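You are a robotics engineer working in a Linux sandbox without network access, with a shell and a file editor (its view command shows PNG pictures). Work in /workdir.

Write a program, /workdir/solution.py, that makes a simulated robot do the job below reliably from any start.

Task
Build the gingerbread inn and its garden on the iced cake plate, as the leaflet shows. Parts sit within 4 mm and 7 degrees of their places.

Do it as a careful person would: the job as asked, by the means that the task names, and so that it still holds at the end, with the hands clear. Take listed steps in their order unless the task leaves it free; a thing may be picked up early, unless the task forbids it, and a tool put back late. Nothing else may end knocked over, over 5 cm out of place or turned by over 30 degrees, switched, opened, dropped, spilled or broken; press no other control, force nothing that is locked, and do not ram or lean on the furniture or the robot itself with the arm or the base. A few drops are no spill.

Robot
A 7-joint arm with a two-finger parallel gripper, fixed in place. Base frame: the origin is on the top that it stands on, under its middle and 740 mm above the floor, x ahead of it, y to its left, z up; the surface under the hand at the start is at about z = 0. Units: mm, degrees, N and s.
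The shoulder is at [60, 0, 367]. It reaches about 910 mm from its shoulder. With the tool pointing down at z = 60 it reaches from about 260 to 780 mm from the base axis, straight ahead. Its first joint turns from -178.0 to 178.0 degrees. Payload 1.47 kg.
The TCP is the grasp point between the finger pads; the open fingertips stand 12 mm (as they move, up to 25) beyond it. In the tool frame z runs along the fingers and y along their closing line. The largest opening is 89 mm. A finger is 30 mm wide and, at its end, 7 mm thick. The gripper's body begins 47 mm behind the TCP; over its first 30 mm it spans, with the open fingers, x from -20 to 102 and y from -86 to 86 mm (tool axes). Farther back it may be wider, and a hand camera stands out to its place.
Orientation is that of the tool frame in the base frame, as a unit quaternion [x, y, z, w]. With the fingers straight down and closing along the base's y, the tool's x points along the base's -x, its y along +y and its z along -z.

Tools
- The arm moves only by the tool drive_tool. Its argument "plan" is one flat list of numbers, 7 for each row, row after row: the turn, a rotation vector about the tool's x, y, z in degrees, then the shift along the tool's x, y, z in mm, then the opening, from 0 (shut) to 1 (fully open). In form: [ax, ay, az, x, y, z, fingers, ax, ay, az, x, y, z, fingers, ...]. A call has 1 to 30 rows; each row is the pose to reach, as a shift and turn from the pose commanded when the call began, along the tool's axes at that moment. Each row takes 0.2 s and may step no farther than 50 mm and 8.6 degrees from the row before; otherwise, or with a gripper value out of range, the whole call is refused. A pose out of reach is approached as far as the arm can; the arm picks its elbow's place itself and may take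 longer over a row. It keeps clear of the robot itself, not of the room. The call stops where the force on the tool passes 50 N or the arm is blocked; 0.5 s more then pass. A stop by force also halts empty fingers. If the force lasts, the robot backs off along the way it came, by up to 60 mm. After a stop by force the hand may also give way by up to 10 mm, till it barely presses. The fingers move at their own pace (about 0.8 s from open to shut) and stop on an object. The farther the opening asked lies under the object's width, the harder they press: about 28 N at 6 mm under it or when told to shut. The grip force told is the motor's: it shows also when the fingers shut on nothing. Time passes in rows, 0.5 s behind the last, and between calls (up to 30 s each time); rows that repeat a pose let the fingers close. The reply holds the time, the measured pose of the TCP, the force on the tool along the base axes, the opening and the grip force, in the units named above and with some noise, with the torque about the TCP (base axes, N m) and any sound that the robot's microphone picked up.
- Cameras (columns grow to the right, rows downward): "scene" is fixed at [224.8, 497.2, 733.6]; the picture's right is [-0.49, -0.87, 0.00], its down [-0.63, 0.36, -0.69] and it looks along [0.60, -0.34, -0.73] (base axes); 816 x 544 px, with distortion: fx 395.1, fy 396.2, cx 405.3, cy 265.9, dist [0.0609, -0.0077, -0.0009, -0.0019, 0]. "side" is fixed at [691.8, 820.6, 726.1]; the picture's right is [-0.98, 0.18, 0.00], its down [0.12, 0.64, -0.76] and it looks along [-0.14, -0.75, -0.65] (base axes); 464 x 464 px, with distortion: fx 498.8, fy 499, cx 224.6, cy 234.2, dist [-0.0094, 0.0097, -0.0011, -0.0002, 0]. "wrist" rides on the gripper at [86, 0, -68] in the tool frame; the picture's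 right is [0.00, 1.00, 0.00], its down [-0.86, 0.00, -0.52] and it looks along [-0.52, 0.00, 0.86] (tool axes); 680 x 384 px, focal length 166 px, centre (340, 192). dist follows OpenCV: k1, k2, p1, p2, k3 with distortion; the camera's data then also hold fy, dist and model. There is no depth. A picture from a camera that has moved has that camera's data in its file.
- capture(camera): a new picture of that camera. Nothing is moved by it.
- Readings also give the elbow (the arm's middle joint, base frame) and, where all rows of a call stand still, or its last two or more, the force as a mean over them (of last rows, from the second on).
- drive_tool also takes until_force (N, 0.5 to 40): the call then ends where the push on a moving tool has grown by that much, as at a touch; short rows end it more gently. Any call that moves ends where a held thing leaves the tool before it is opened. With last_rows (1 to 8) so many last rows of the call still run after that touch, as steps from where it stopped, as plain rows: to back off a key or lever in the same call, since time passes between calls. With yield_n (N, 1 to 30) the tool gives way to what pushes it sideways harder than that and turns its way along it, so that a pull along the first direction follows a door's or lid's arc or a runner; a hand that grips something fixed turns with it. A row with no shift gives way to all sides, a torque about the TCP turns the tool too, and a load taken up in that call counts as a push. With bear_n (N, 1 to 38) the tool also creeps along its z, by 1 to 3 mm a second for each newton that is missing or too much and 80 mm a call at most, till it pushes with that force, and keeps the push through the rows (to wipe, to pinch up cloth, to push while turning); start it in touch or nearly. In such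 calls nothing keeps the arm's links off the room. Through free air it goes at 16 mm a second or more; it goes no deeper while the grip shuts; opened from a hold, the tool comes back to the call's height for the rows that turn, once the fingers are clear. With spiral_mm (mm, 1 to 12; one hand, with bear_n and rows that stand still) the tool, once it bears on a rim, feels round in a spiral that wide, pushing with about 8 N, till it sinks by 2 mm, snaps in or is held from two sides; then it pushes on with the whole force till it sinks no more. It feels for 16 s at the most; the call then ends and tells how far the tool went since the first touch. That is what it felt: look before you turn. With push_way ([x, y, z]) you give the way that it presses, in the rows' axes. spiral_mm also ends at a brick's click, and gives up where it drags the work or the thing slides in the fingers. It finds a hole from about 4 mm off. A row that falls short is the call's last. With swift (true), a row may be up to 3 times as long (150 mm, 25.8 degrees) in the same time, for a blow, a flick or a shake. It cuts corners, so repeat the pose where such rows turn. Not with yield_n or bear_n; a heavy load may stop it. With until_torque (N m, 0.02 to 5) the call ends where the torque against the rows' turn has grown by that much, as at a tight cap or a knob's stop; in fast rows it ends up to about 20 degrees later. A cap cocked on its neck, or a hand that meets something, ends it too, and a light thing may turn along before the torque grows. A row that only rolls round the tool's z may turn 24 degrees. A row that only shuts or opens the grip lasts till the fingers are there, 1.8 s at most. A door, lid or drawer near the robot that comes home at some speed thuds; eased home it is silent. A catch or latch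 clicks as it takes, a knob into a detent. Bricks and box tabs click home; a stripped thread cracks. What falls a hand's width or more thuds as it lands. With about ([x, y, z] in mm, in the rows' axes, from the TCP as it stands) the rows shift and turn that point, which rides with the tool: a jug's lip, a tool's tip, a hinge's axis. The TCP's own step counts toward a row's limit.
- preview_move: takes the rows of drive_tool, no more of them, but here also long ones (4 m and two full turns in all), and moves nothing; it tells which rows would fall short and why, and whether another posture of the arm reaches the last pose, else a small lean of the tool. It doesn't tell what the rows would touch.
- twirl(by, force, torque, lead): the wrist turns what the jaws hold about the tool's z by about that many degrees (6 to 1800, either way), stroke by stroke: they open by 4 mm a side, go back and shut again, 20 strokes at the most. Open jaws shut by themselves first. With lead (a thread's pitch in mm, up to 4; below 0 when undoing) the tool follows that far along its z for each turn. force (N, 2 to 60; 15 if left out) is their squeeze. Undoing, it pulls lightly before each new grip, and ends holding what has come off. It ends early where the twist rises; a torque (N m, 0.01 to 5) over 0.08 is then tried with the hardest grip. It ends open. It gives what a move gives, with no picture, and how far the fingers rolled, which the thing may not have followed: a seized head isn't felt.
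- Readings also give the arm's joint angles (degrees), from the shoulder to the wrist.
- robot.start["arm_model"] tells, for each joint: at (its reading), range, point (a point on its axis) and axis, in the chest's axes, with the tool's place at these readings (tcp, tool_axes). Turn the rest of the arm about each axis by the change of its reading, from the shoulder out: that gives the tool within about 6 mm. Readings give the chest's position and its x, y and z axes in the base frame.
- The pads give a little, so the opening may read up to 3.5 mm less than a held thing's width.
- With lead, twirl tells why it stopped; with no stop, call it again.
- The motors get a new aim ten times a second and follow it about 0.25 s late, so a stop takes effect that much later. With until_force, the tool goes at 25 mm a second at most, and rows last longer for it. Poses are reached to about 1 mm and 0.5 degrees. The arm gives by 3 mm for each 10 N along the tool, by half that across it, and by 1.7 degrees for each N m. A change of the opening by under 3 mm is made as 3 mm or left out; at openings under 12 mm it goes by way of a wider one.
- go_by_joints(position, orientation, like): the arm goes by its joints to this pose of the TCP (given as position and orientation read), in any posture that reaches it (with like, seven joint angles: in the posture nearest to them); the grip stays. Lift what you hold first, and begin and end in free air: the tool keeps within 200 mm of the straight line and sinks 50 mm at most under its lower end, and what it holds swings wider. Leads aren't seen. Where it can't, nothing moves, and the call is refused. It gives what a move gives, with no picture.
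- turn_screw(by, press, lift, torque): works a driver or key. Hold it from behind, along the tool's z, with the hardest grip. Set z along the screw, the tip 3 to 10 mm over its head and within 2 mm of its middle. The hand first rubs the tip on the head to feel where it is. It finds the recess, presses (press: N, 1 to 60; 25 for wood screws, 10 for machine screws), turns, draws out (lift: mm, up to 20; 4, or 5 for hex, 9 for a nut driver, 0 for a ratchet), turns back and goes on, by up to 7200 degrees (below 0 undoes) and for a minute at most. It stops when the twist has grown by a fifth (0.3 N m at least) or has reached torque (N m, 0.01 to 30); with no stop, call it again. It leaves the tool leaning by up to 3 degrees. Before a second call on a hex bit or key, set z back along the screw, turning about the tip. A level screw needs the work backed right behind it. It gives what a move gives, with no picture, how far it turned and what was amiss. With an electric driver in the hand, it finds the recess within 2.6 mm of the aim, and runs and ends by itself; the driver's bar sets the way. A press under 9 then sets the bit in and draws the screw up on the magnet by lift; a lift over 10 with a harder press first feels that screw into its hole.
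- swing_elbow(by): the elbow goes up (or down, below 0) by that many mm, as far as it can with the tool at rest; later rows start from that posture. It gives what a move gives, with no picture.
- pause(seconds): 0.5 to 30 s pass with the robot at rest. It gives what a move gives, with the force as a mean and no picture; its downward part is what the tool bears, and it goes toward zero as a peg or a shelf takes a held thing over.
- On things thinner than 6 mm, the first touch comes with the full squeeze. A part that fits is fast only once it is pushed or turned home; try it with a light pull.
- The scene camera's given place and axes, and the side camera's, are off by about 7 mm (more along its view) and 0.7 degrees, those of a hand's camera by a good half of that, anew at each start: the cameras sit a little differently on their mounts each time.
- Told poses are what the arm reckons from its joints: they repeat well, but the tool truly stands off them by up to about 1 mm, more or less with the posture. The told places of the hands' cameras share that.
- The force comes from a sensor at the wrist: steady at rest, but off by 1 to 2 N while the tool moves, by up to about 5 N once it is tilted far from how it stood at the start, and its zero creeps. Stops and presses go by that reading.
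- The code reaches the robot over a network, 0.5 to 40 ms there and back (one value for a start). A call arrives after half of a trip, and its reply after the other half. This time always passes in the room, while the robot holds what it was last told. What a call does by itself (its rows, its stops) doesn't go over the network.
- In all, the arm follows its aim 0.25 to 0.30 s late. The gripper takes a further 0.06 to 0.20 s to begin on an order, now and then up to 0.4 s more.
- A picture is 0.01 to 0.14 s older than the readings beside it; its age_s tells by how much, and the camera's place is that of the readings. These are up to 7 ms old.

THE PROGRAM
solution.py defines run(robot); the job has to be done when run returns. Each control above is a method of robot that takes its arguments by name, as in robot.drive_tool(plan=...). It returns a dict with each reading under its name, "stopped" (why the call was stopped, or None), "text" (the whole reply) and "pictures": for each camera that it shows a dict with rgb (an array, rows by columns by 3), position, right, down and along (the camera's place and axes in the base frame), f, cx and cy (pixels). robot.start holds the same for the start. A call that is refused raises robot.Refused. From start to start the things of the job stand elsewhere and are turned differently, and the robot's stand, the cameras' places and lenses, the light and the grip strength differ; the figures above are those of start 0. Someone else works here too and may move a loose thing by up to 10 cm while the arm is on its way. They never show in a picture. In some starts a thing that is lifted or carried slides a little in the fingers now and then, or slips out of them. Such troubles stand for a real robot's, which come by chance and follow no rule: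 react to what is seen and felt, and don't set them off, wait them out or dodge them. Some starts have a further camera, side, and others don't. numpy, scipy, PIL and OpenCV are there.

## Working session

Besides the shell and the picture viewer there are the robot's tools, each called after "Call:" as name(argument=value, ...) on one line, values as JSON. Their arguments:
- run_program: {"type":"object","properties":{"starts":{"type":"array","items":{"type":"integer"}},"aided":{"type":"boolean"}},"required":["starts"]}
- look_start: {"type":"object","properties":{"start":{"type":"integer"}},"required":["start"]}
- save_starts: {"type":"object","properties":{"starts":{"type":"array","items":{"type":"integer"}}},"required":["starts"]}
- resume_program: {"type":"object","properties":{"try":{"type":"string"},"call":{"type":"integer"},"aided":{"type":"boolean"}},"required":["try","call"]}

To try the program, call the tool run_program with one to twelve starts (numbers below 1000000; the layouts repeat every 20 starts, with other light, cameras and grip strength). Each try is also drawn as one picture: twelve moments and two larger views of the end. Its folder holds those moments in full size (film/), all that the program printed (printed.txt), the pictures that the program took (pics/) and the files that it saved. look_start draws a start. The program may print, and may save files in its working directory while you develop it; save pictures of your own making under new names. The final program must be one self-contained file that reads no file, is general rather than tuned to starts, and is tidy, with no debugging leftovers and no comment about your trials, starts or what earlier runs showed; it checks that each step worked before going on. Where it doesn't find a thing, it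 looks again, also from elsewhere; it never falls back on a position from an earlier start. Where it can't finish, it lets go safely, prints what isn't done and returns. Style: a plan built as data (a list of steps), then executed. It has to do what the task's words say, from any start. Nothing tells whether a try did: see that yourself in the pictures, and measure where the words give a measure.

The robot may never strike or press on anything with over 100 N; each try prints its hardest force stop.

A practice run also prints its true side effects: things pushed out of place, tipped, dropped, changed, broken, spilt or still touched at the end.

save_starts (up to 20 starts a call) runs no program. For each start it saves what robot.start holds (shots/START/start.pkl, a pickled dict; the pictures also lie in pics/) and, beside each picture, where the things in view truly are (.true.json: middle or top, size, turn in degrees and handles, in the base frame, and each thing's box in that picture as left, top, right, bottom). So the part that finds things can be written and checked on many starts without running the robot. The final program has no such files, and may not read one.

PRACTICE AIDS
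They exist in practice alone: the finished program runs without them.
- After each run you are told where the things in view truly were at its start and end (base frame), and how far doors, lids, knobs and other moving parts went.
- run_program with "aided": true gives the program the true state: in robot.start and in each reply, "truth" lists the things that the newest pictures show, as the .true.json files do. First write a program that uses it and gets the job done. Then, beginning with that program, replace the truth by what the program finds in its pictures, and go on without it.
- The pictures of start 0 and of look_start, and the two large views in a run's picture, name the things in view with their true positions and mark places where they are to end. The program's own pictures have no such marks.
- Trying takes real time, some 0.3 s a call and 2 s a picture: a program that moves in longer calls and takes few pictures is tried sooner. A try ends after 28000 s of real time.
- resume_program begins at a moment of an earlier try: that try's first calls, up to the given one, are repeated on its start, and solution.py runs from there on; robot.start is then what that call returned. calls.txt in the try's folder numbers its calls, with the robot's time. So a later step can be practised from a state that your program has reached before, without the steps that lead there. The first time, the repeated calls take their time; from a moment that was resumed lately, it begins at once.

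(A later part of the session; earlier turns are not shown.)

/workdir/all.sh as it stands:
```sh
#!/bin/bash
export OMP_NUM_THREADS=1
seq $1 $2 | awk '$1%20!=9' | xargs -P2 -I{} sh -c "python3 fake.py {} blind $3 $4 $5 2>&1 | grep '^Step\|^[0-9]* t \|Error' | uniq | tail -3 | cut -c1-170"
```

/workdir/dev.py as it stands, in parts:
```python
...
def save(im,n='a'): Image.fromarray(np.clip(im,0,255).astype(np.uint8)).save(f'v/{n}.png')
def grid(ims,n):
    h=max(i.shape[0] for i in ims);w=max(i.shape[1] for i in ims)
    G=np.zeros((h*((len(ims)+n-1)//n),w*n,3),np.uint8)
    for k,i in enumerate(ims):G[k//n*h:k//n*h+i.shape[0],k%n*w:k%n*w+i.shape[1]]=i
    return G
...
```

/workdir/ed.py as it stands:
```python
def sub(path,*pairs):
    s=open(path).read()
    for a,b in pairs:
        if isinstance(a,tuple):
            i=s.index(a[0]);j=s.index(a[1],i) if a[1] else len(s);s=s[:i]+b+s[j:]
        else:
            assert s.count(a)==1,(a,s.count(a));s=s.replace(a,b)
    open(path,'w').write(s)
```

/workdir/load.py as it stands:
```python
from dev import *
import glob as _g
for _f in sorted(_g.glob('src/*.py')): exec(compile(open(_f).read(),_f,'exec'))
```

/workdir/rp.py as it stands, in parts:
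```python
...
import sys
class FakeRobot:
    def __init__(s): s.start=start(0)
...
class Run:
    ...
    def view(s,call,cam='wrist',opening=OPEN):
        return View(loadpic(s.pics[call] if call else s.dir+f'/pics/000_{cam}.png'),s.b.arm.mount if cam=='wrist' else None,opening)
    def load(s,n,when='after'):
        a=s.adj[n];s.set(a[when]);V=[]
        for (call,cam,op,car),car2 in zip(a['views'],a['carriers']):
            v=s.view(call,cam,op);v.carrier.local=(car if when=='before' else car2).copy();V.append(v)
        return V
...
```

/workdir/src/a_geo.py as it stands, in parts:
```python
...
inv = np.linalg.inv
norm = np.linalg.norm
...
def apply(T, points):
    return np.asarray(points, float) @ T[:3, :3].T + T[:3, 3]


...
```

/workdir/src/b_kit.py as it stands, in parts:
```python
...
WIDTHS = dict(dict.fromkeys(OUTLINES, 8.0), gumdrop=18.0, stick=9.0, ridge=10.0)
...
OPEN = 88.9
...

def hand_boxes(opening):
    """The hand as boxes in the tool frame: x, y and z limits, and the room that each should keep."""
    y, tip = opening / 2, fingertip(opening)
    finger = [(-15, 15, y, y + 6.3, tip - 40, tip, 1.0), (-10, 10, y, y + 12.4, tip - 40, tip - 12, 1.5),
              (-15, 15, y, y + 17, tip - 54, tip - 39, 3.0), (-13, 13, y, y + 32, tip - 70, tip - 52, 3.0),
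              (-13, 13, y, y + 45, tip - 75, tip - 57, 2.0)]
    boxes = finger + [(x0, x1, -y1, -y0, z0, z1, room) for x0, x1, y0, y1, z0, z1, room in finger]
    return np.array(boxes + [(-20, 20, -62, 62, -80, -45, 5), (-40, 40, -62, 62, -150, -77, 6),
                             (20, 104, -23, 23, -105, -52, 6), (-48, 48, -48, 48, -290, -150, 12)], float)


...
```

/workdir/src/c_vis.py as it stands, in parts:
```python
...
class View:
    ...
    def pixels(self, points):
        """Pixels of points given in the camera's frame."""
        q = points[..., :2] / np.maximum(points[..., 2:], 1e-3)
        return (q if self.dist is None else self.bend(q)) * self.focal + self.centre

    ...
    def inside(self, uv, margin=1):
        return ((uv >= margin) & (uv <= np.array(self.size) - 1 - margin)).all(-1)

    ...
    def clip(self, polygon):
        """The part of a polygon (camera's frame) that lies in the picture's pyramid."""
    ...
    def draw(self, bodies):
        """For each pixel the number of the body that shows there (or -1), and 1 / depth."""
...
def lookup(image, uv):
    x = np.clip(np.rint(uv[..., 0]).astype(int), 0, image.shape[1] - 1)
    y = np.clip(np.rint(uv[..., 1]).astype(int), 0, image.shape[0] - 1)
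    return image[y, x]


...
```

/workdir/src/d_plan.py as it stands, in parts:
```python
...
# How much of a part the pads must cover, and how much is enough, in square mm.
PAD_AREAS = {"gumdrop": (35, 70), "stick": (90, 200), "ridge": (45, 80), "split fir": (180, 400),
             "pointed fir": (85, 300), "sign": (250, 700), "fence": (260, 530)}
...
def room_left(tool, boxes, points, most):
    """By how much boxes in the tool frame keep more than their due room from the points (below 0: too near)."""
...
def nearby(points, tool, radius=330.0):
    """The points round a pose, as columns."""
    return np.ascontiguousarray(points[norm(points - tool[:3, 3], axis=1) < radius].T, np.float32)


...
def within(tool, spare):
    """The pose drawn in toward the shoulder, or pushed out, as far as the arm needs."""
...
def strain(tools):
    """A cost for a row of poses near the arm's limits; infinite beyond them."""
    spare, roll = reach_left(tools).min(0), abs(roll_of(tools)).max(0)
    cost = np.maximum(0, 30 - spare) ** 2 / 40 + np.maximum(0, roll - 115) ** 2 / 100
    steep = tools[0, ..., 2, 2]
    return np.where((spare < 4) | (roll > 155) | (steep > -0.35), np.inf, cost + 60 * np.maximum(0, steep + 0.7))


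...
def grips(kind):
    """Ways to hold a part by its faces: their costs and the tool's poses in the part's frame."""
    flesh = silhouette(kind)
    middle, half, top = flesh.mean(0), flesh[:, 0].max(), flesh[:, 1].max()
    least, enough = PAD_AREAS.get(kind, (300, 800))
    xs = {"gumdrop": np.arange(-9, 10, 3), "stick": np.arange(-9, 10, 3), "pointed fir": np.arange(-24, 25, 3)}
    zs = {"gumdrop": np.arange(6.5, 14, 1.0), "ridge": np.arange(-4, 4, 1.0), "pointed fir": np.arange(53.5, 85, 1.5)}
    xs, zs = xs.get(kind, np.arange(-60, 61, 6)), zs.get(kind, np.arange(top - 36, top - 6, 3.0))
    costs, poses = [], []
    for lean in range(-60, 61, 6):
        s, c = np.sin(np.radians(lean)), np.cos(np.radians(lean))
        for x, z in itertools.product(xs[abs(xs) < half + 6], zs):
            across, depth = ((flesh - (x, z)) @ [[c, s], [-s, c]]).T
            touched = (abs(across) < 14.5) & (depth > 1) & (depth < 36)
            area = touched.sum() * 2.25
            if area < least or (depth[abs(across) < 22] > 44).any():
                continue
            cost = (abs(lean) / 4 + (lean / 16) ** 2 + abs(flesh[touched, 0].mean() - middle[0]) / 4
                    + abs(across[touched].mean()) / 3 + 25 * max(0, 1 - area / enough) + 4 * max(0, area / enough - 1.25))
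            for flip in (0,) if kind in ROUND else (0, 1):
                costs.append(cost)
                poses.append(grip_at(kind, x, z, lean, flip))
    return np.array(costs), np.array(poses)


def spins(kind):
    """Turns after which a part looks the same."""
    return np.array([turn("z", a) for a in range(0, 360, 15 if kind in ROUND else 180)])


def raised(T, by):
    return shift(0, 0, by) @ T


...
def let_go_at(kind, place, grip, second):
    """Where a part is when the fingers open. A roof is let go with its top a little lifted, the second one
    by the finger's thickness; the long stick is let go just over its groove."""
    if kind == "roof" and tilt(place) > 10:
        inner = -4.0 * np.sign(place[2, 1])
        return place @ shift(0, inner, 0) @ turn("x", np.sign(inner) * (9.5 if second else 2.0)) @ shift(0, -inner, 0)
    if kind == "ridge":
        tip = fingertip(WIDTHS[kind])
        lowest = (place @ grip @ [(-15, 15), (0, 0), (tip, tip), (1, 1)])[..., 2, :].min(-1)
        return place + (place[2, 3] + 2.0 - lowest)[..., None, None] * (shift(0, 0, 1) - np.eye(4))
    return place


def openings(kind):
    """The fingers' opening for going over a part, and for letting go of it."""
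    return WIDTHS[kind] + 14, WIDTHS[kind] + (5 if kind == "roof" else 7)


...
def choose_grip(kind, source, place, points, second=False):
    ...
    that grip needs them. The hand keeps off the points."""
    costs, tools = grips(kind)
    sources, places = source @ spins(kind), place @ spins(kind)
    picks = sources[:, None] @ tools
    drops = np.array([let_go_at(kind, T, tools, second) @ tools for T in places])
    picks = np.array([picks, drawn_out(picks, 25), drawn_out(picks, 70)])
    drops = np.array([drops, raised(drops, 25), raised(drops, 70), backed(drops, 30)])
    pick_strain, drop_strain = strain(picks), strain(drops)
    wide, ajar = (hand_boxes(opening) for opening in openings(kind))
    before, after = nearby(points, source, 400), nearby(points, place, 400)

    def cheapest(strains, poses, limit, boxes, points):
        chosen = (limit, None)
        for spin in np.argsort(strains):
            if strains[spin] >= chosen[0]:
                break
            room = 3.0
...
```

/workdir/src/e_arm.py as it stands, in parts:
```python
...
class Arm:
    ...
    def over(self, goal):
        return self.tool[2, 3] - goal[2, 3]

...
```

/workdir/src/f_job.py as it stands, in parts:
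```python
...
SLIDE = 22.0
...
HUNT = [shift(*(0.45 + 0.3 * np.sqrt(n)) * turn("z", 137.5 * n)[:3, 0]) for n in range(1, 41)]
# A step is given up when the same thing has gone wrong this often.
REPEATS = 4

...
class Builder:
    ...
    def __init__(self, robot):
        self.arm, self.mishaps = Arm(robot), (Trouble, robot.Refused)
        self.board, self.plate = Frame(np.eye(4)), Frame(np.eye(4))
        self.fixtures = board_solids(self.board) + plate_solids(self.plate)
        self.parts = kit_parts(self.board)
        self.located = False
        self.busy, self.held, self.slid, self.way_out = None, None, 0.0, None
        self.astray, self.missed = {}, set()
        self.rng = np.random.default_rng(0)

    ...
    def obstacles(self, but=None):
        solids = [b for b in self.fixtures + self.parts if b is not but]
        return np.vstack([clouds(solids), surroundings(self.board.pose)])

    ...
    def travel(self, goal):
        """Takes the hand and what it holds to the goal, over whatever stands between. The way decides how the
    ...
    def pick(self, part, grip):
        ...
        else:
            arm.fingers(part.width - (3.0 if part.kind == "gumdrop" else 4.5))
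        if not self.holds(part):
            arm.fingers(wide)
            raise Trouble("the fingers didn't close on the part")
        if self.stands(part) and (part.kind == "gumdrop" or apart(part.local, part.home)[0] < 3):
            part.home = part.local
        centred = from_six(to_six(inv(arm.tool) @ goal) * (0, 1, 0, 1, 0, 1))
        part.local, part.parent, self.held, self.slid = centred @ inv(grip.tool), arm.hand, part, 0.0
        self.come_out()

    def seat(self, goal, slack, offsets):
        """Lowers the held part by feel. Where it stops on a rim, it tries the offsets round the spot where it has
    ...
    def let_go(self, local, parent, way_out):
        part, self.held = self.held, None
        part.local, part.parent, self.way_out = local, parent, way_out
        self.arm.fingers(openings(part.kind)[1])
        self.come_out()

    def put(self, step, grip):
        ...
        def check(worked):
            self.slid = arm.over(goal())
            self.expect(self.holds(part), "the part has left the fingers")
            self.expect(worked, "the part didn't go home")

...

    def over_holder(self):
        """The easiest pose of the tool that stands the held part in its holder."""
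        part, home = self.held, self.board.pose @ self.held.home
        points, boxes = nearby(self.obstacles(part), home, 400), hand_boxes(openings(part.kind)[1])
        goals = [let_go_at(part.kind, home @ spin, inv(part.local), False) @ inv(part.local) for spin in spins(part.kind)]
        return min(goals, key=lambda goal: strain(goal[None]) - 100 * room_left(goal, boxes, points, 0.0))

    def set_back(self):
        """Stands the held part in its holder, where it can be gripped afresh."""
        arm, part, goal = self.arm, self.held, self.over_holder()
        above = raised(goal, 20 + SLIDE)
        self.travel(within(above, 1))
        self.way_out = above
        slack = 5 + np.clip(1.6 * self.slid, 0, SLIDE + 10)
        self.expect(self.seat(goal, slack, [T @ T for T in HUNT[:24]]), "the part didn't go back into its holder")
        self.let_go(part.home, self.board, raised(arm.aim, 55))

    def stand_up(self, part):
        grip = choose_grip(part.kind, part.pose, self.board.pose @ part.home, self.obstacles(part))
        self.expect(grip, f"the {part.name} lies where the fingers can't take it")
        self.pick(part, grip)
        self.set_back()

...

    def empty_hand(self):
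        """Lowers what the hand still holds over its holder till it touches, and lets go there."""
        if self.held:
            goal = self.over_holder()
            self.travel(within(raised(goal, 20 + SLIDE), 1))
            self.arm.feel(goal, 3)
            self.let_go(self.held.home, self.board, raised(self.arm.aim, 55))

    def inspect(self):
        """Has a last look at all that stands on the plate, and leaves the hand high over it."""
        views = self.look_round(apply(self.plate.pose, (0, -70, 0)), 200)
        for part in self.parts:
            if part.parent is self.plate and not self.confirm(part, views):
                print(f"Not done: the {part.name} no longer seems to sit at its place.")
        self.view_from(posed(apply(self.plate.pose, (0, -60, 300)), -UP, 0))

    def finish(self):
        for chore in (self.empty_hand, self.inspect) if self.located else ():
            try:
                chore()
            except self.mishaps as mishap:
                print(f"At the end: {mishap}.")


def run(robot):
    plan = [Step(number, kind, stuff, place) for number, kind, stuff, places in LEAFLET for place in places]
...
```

View /workdir/runs/017_start38/film.png

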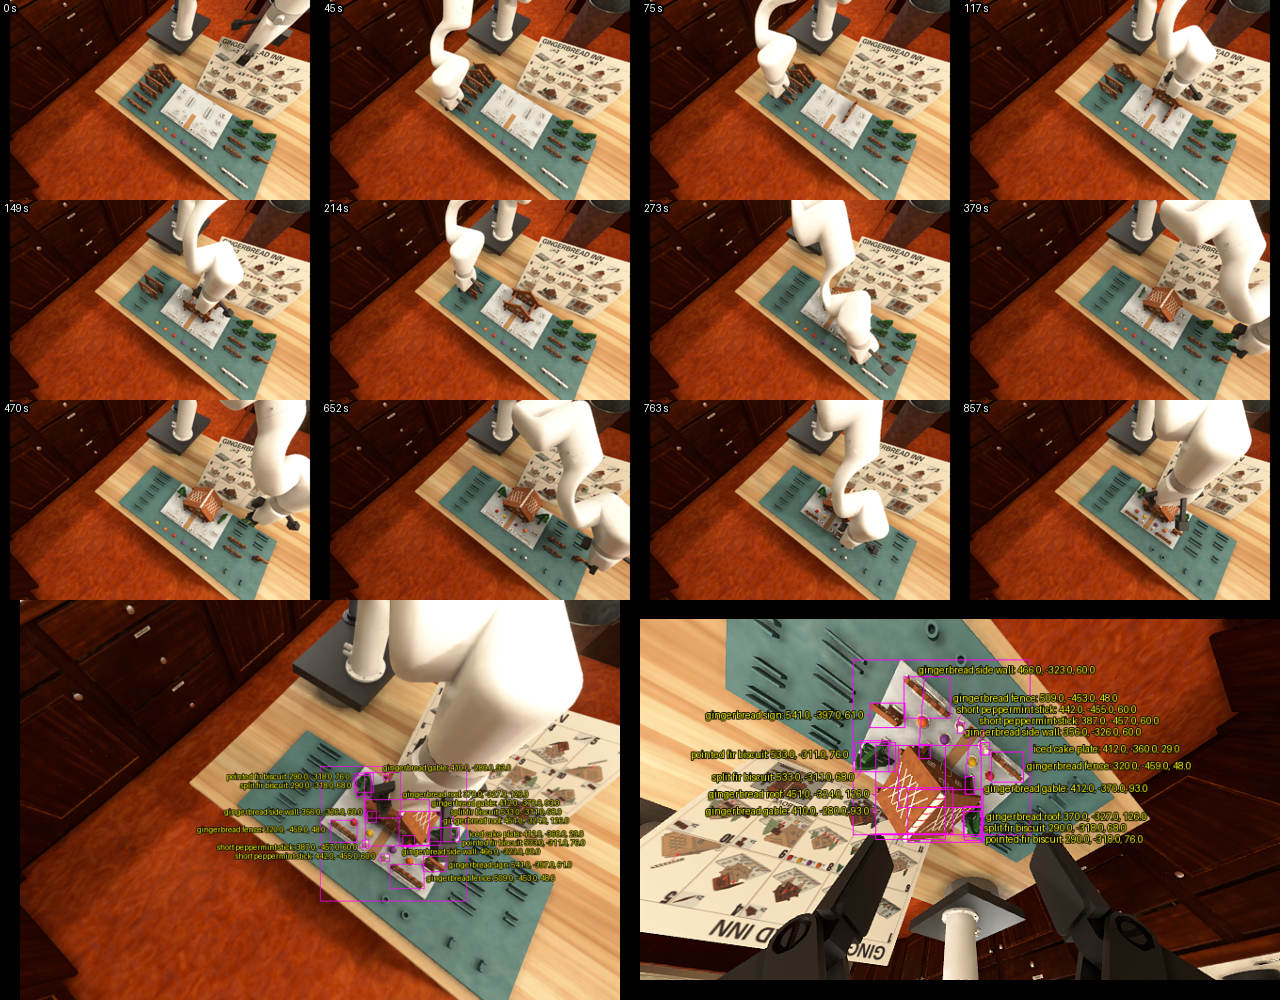

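```bash
cd /workdir && export OMP_NUM_THREADS=1 && python3 - <<'E'
from ed import sub
sub('src/d_plan.py',
 ("    wide, ajar = (hand_boxes(opening) for opening in openings(kind))","    wide, ajar = (hand_boxes(opening, WIDTHS[kind]) for opening in openings(kind))"),
 ("            for flip in (0,) if","            if kind == \"ridge\":\n                cost += 0.7 * (15 * abs(s) - z)\n            for flip in (0,) if"),
 ('"ridge": (45, 80)','"ridge": (45, 60)'))
sub('src/b_kit.py',
 ('''def hand_boxes(opening):
    """The hand as boxes in the tool frame: x, y and z limits, and the room that each should keep."""''',
  '''def hand_boxes(opening, shut=OPEN):
    """The hand as boxes in the tool frame: x, y and z limits, and the room that each should keep. They take in
    what the pads sweep as they close from the opening to shut."""'''),
 ("finger = [(-15, 15, y, y + 6.3,","finger = [(-15, 15, min(y, shut / 2), y + 6.3,"))
sub('src/f_job.py',
 (("    def over_holder(self):","    def stand_up"),'''    def set_back(self):
        """Stands the held part in its holder, where it can be gripped afresh. A part that has slid in the fingers
        stops early, so it is let go where it comes lowest."""
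        arm, part, home = self.arm, self.held, self.board.pose @ self.held.home
        points, boxes = nearby(self.obstacles(part), home, 400), hand_boxes(openings(part.kind)[1], part.width)
        goal = min(home @ spins(part.kind) @ inv(part.local), key=lambda T: strain(T[None]) - 100 * room_left(T, boxes, points, 0.0))
        above = within(raised(goal, 20 + SLIDE), 1)
        self.travel(above)
        self.way_out = above
        self.seat(goal, 5, [T @ T @ T for T in HUNT[:8]] + [np.eye(4)])
        self.let_go(part.home, self.board, raised(arm.aim, 55))

'''),
 (("    def empty_hand(self):","    def inspect"),""),
 (("    def finish(self):","\n\ndef run"),'''    def finish(self):
        try:
            if self.held:
                self.set_back()
            if self.located:
                self.inspect()
        except self.mishaps as mishap:
            print(f"The last check is not done: {mishap}.")
'''),
 ("            self.slid = arm.over(goal())\n",""),
 ("part.local, part.parent, self.held, self.slid = centred @ inv(grip.tool), arm.hand, part, 0.0","part.local, part.parent, self.held = centred @ inv(grip.tool), arm.hand, part"),
 ("self.busy, self.held, self.slid, self.way_out = None, None, 0.0, None","self.busy, self.held, self.way_out = None, None, None"),
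 ("REPEATS = 4","REPEATS = 6"))
E
./mk.sh; ./all.sh 0 19 | cut -c1-100; for s in 0 5 10 15 16 17 18; do grep -h "] put" /tmp/fk$s/log.txt | sed 's/.*put \([a-z ]*\)@.* c\([0-9]*\) .*/\1 \2/' | awk '$NF>14' | tr '\n' ';'; echo; done; grep -h "put ridge" /tmp/fk{17,18,3}/log.txt
```

```text
1675 solution.py
1 t 566 left 0 margin [ 79  40 123   4  46  75  17] J6 5 elbow 384 step 17 {} [2, 17, 2]
0 t 589 left 0 margin [115  36 125  15  62  83  17] J6 9 elbow 359 step 14 {} [6, 6, 10]
2 t 576 left 0 margin [ 93  42 135   2  65  82  57] J6 1 elbow 391 step 15 {} [4, 11, 2, 6]
3 t 576 left 0 margin [ 79  44 125   8  81  94  16] J6 17 elbow 402 step 15 {} [2]
4 t 563 left 0 margin [ 70  38 138   2  53  78  60] J6 7 elbow 374 step 17 {} [5, 14, 2, 3]
5 t 591 left 0 margin [61 34 83 18 94 58 16] J6 -36 elbow 349 step 15 {} [3, 10, 9, 6, 2, 2]
6 t 579 left 0 margin [118  39 133   1  58  81  18] J6 16 elbow 378 step 16 {} [2, 6, 13, 2, 3, 3]
7 t 566 left 0 margin [135  42 135   2  69  84  57] J6 0 elbow 389 step 14 {} [4, 8, 5, 6]
8 t 567 left 0 margin [ 76  39 132  23  98  96  58] J6 14 elbow 382 step 13 {} [4, 2]
10 t 594 left 0 margin [45 40 67  5 98 59 17] J6 -35 elbow 381 step 14 {} [2, 10, 4, 12, 15, 7, 4]
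11 t 584 left 0 margin [104  38 121   7  73  82  18] J6 -12 elbow 378 step 15 {} [2, 7, 4, 2, 3, 3, 
13 t 569 left 0 margin [ 79  42 134  18  91  89  17] J6 19 elbow 391 step 17 {} [2, 2, 3]
12 t 587 left 0 margin [ 40  38  61   5 124  59  43] J6 -35 elbow 369 step 18 {} [10, 6, 9, 4, 3, 4,
14 t 596 left 0 margin [ 58  41 120  12  84  84  56] J6 19 elbow 389 step 13 {} [3, 2, 3]
15 t 581 left 0 margin [ 65  42 128  19  94  87  17] J6 18 elbow 390 step 15 {} [2]
17 t 586 left 0 margin [ 81  38 131   4  65  82  53] J6 8 elbow 375 step 19 {} [6, 5, 11, 3]
16 t 596 left 0 margin [ 62  34  84  19 120  55  50] J6 -39 elbow 354 step 27 {} [6, 6, 8, 2, 10, 9,
18 t 576 left 0 margin [ 71  35 113  13  80  76  46] J6 6 elbow 353 step 15 {} [2, 7, 2, 7, 6, 2, 3]
19 t 604 left 0 margin [65 35 75 19 98 63 17] J6 -31 elbow 351 step 16 {} [2, 3, 13, 8, 6, 3, 2, 3, 
wall 30;wall 38;roof 15;pointed fir 17;pointed fir 17;
wall 48;wall 38;roof 21;pointed fir 17;pointed fir 17;gumdrop 21;
wall 23;wall 38;roof 16;pointed fir 17;pointed fir 17;
ridge 28;pointed fir 17;pointed fir 17;
wall 50;wall 38;roof 22;pointed fir 17;pointed fir 17;gumdrop 23;
ridge 30;pointed fir 19;pointed fir 17;
ridge 44;pointed fir 17;pointed fir 20;
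[122  230.5] put ridge@[ 0.  35.5] c30 tool[-55.6  -0.  171.2 -14.4  -0.   17.8]
[116  204.3] put ridge@[ 0.  35.5] c44 tool[-64.5  -0.  168.  -22.4  -0.   17.2]
[116  203.7] put ridge@[ 0.  35.5] c16 tool[-28.2  -0.  177.8  -1.6  -0.   20.3]
```

```bash
cd /workdir && export OMP_NUM_THREADS=1 && cat > lf.py <<'E'
from rp import *
ims=[]
for name in sys.argv[1:]:
    R=Run(name);R.load(2);P=R.b.board.pose
    best=None
    x,u=np.meshgrid(np.arange(-340,390,.8),np.arange(325,-5,-.8))
    pts=apply(P,np.dstack([x,130+u*.5,u*.866]))
    acc=np.zeros(x.shape+(3,));W=np.zeros(x.shape)
    for c in list(R.pics)[:400]:
        if 'wrist' not in R.pics[c]: continue
        v=R.view(c);q=apply(inv(v.pose),pts);uv=v.pixels(q).astype(np.float32)
        d=np.minimum(norm(np.gradient(uv,axis=0),axis=-1),norm(np.gradient(uv,axis=1),axis=-1))*v.inside(uv,2)*(q[...,2]>10)*(lookup(v.draw(v.hand)[0],uv)<0)
        s=np.sqrt(d).mean()
        if best is None or s>best[0]: best=(s,cv2.remap(v.rgb,uv,None,cv2.INTER_CUBIC))
        if c>14: break
    ims.append(np.clip(best[1],0,255).astype(np.uint8))
save(grid(ims,2))
E
python3 lf.py 017_start24 017_start30 017_start37 017_start38 017_start39 016_start1
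```

```text
Traceback (most recent call last):
  File "/workdir/lf.py", line 4, in <module>
    R=Run(name);R.load(2);P=R.b.board.pose
  File "/workdir/rp.py", line 11, in __init__
    s.pics=dict(zip(calls,pics));s.b=Builder(FakeRobot());s.F=frames(s.b)
                                     ~~~~~~~^^^^^^^^^^^^^
  File "src/f_job.py", line 45, in __init__
    self.arm, self.mishaps = Arm(robot), (Trouble, robot.Refused)
                                                   ^^^^^^^^^^^^^
AttributeError: 'FakeRobot' object has no attribute 'Refused'
```

View /workdir/v/a.png

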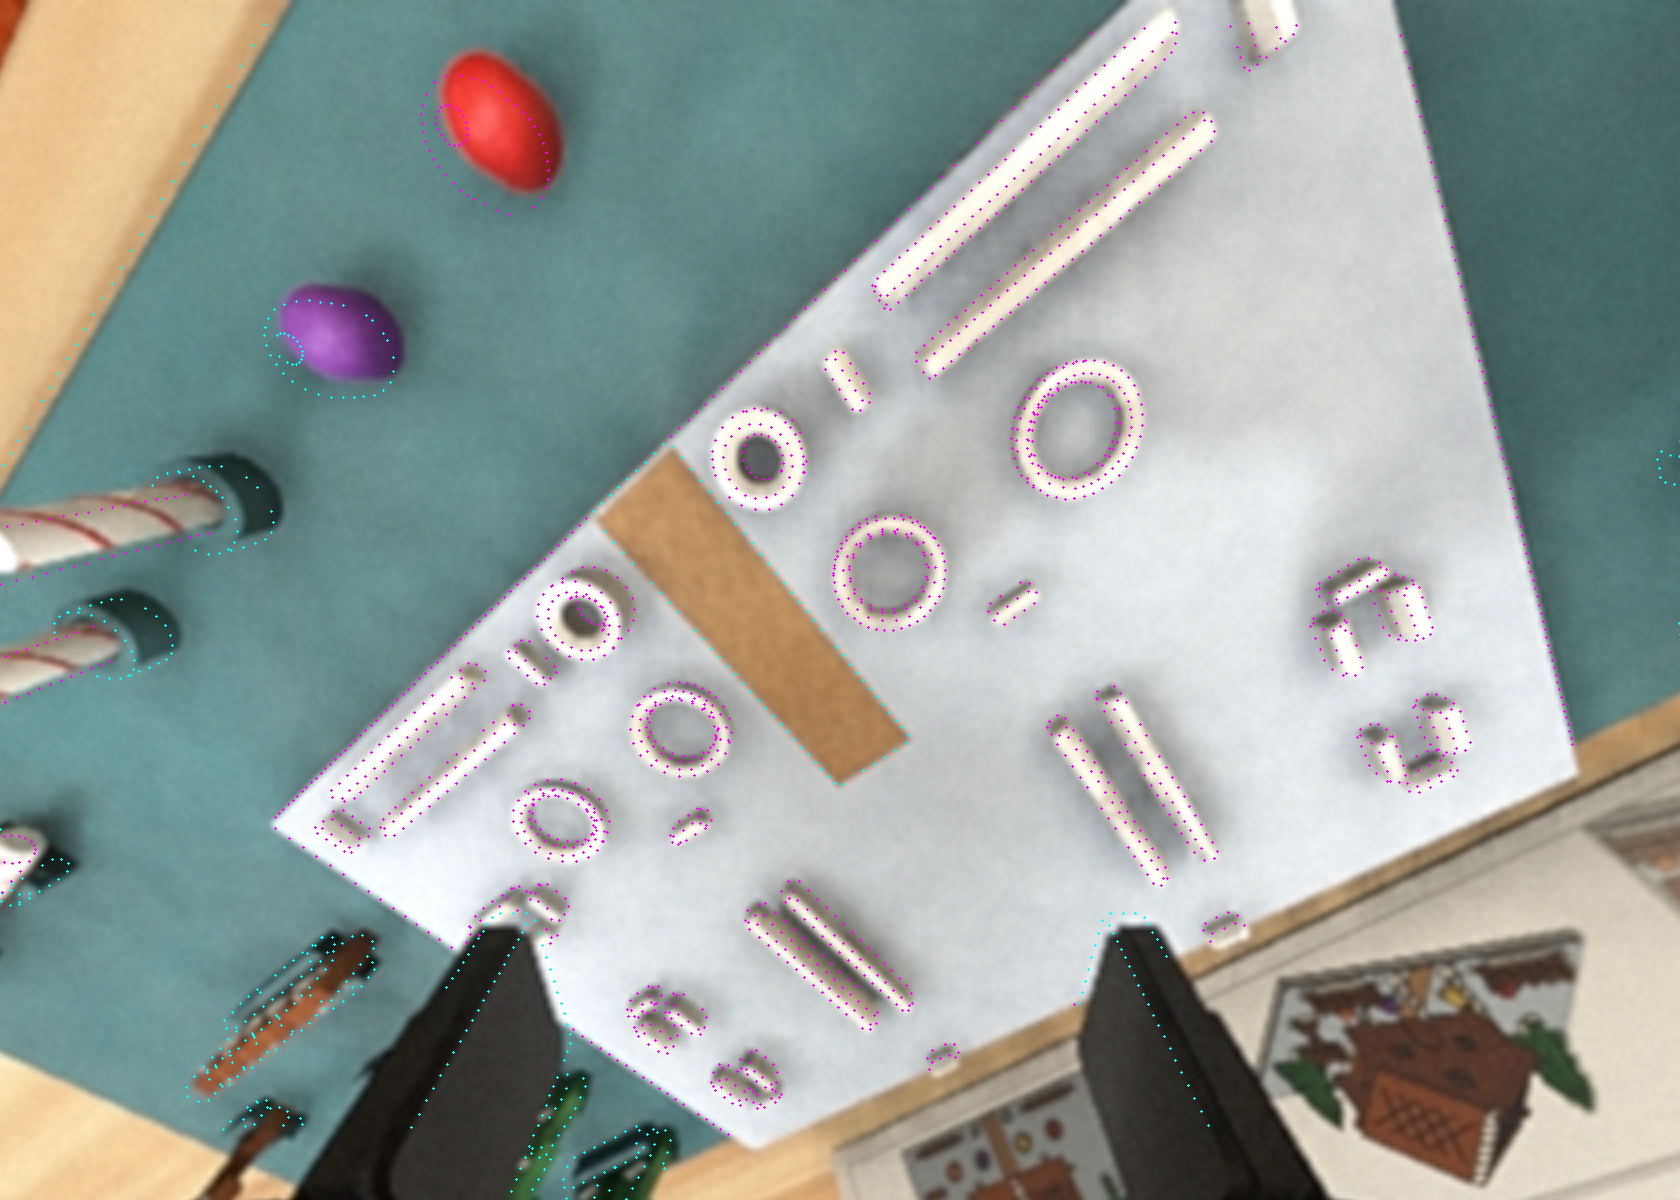

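```bash
cd /workdir && export OMP_NUM_THREADS=1 && sed -i 's/^class FakeRobot:/class FakeRobot:\n    Refused=KeyError/' rp.py && python3 lf.py 017_start24 017_start30 017_start37 017_start38 017_start39 016_start1 && echo ok
```

```text
ok
```

View /workdir/v/a.png

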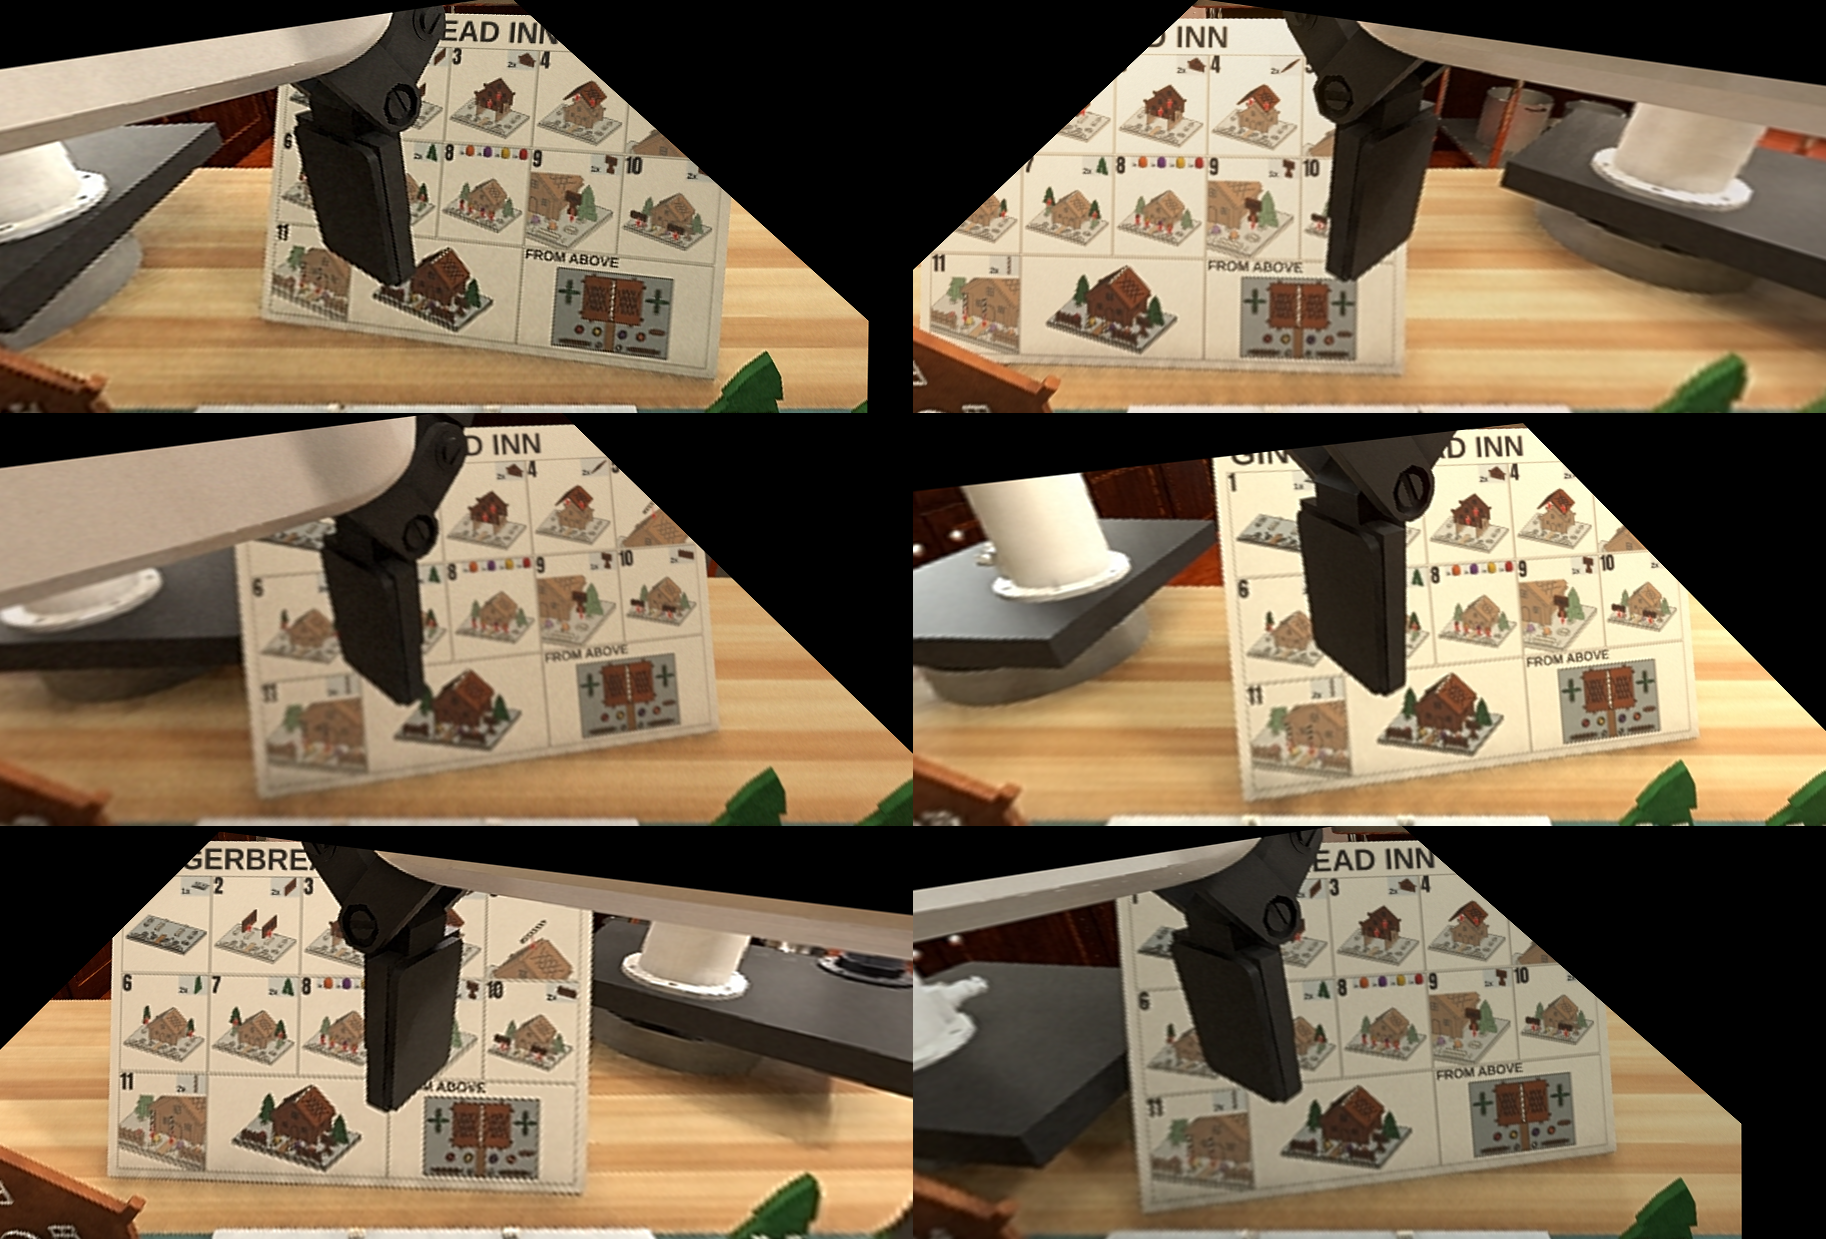

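```bash
cd /workdir && export OMP_NUM_THREADS=1 && rm -rf src_v2 && cp -r src src_v2 && (python3 fake.py 12 slide:1 slide:8 slide:15 slip:22 2>&1 | tail -9 | cut -c1-160 &  python3 fake.py 3 gone:3 2>&1 | tail -5 | cut -c1-160; wait)
```

```text
Step 3, gable: the gable is nowhere to be seen.
Step 3, gable: the gable is nowhere to be seen.
Step 3, gable: the gable is nowhere to be seen.
Not done: gable (step 3), gable (step 3), roof (step 4), roof (step 4), ridge (step 5), split fir (step 6), split fir (step 6), pointed fir (step 7), pointed fi
3 t 820 left 18 margin [ 38  53 118  18  75  93  30] J6 19 elbow 455 step 18 {} [5, 4, 5, 4, 2, 2, 3, 5, 4, 6, 3, 3, 2, 2, 5, 8, 7, 6, 4, 6, 6, 2, 6, 7, 5, 3, 2
EVENT slide wall
Step 2, wall: the part didn't go home.
EVENT slide ridge
EVENT slide yellow gumdrop
Step 8, gumdrop: the part didn't go home.
EVENT slip stick
Step 11, stick: the part has left the fingers.
12 t 852 left 0 margin [60 37 74  7 86 55 30] J6 -39 elbow 364 step 17 {} [2, 2, 2, 2, 13, 3, 3, 3, 5]
```

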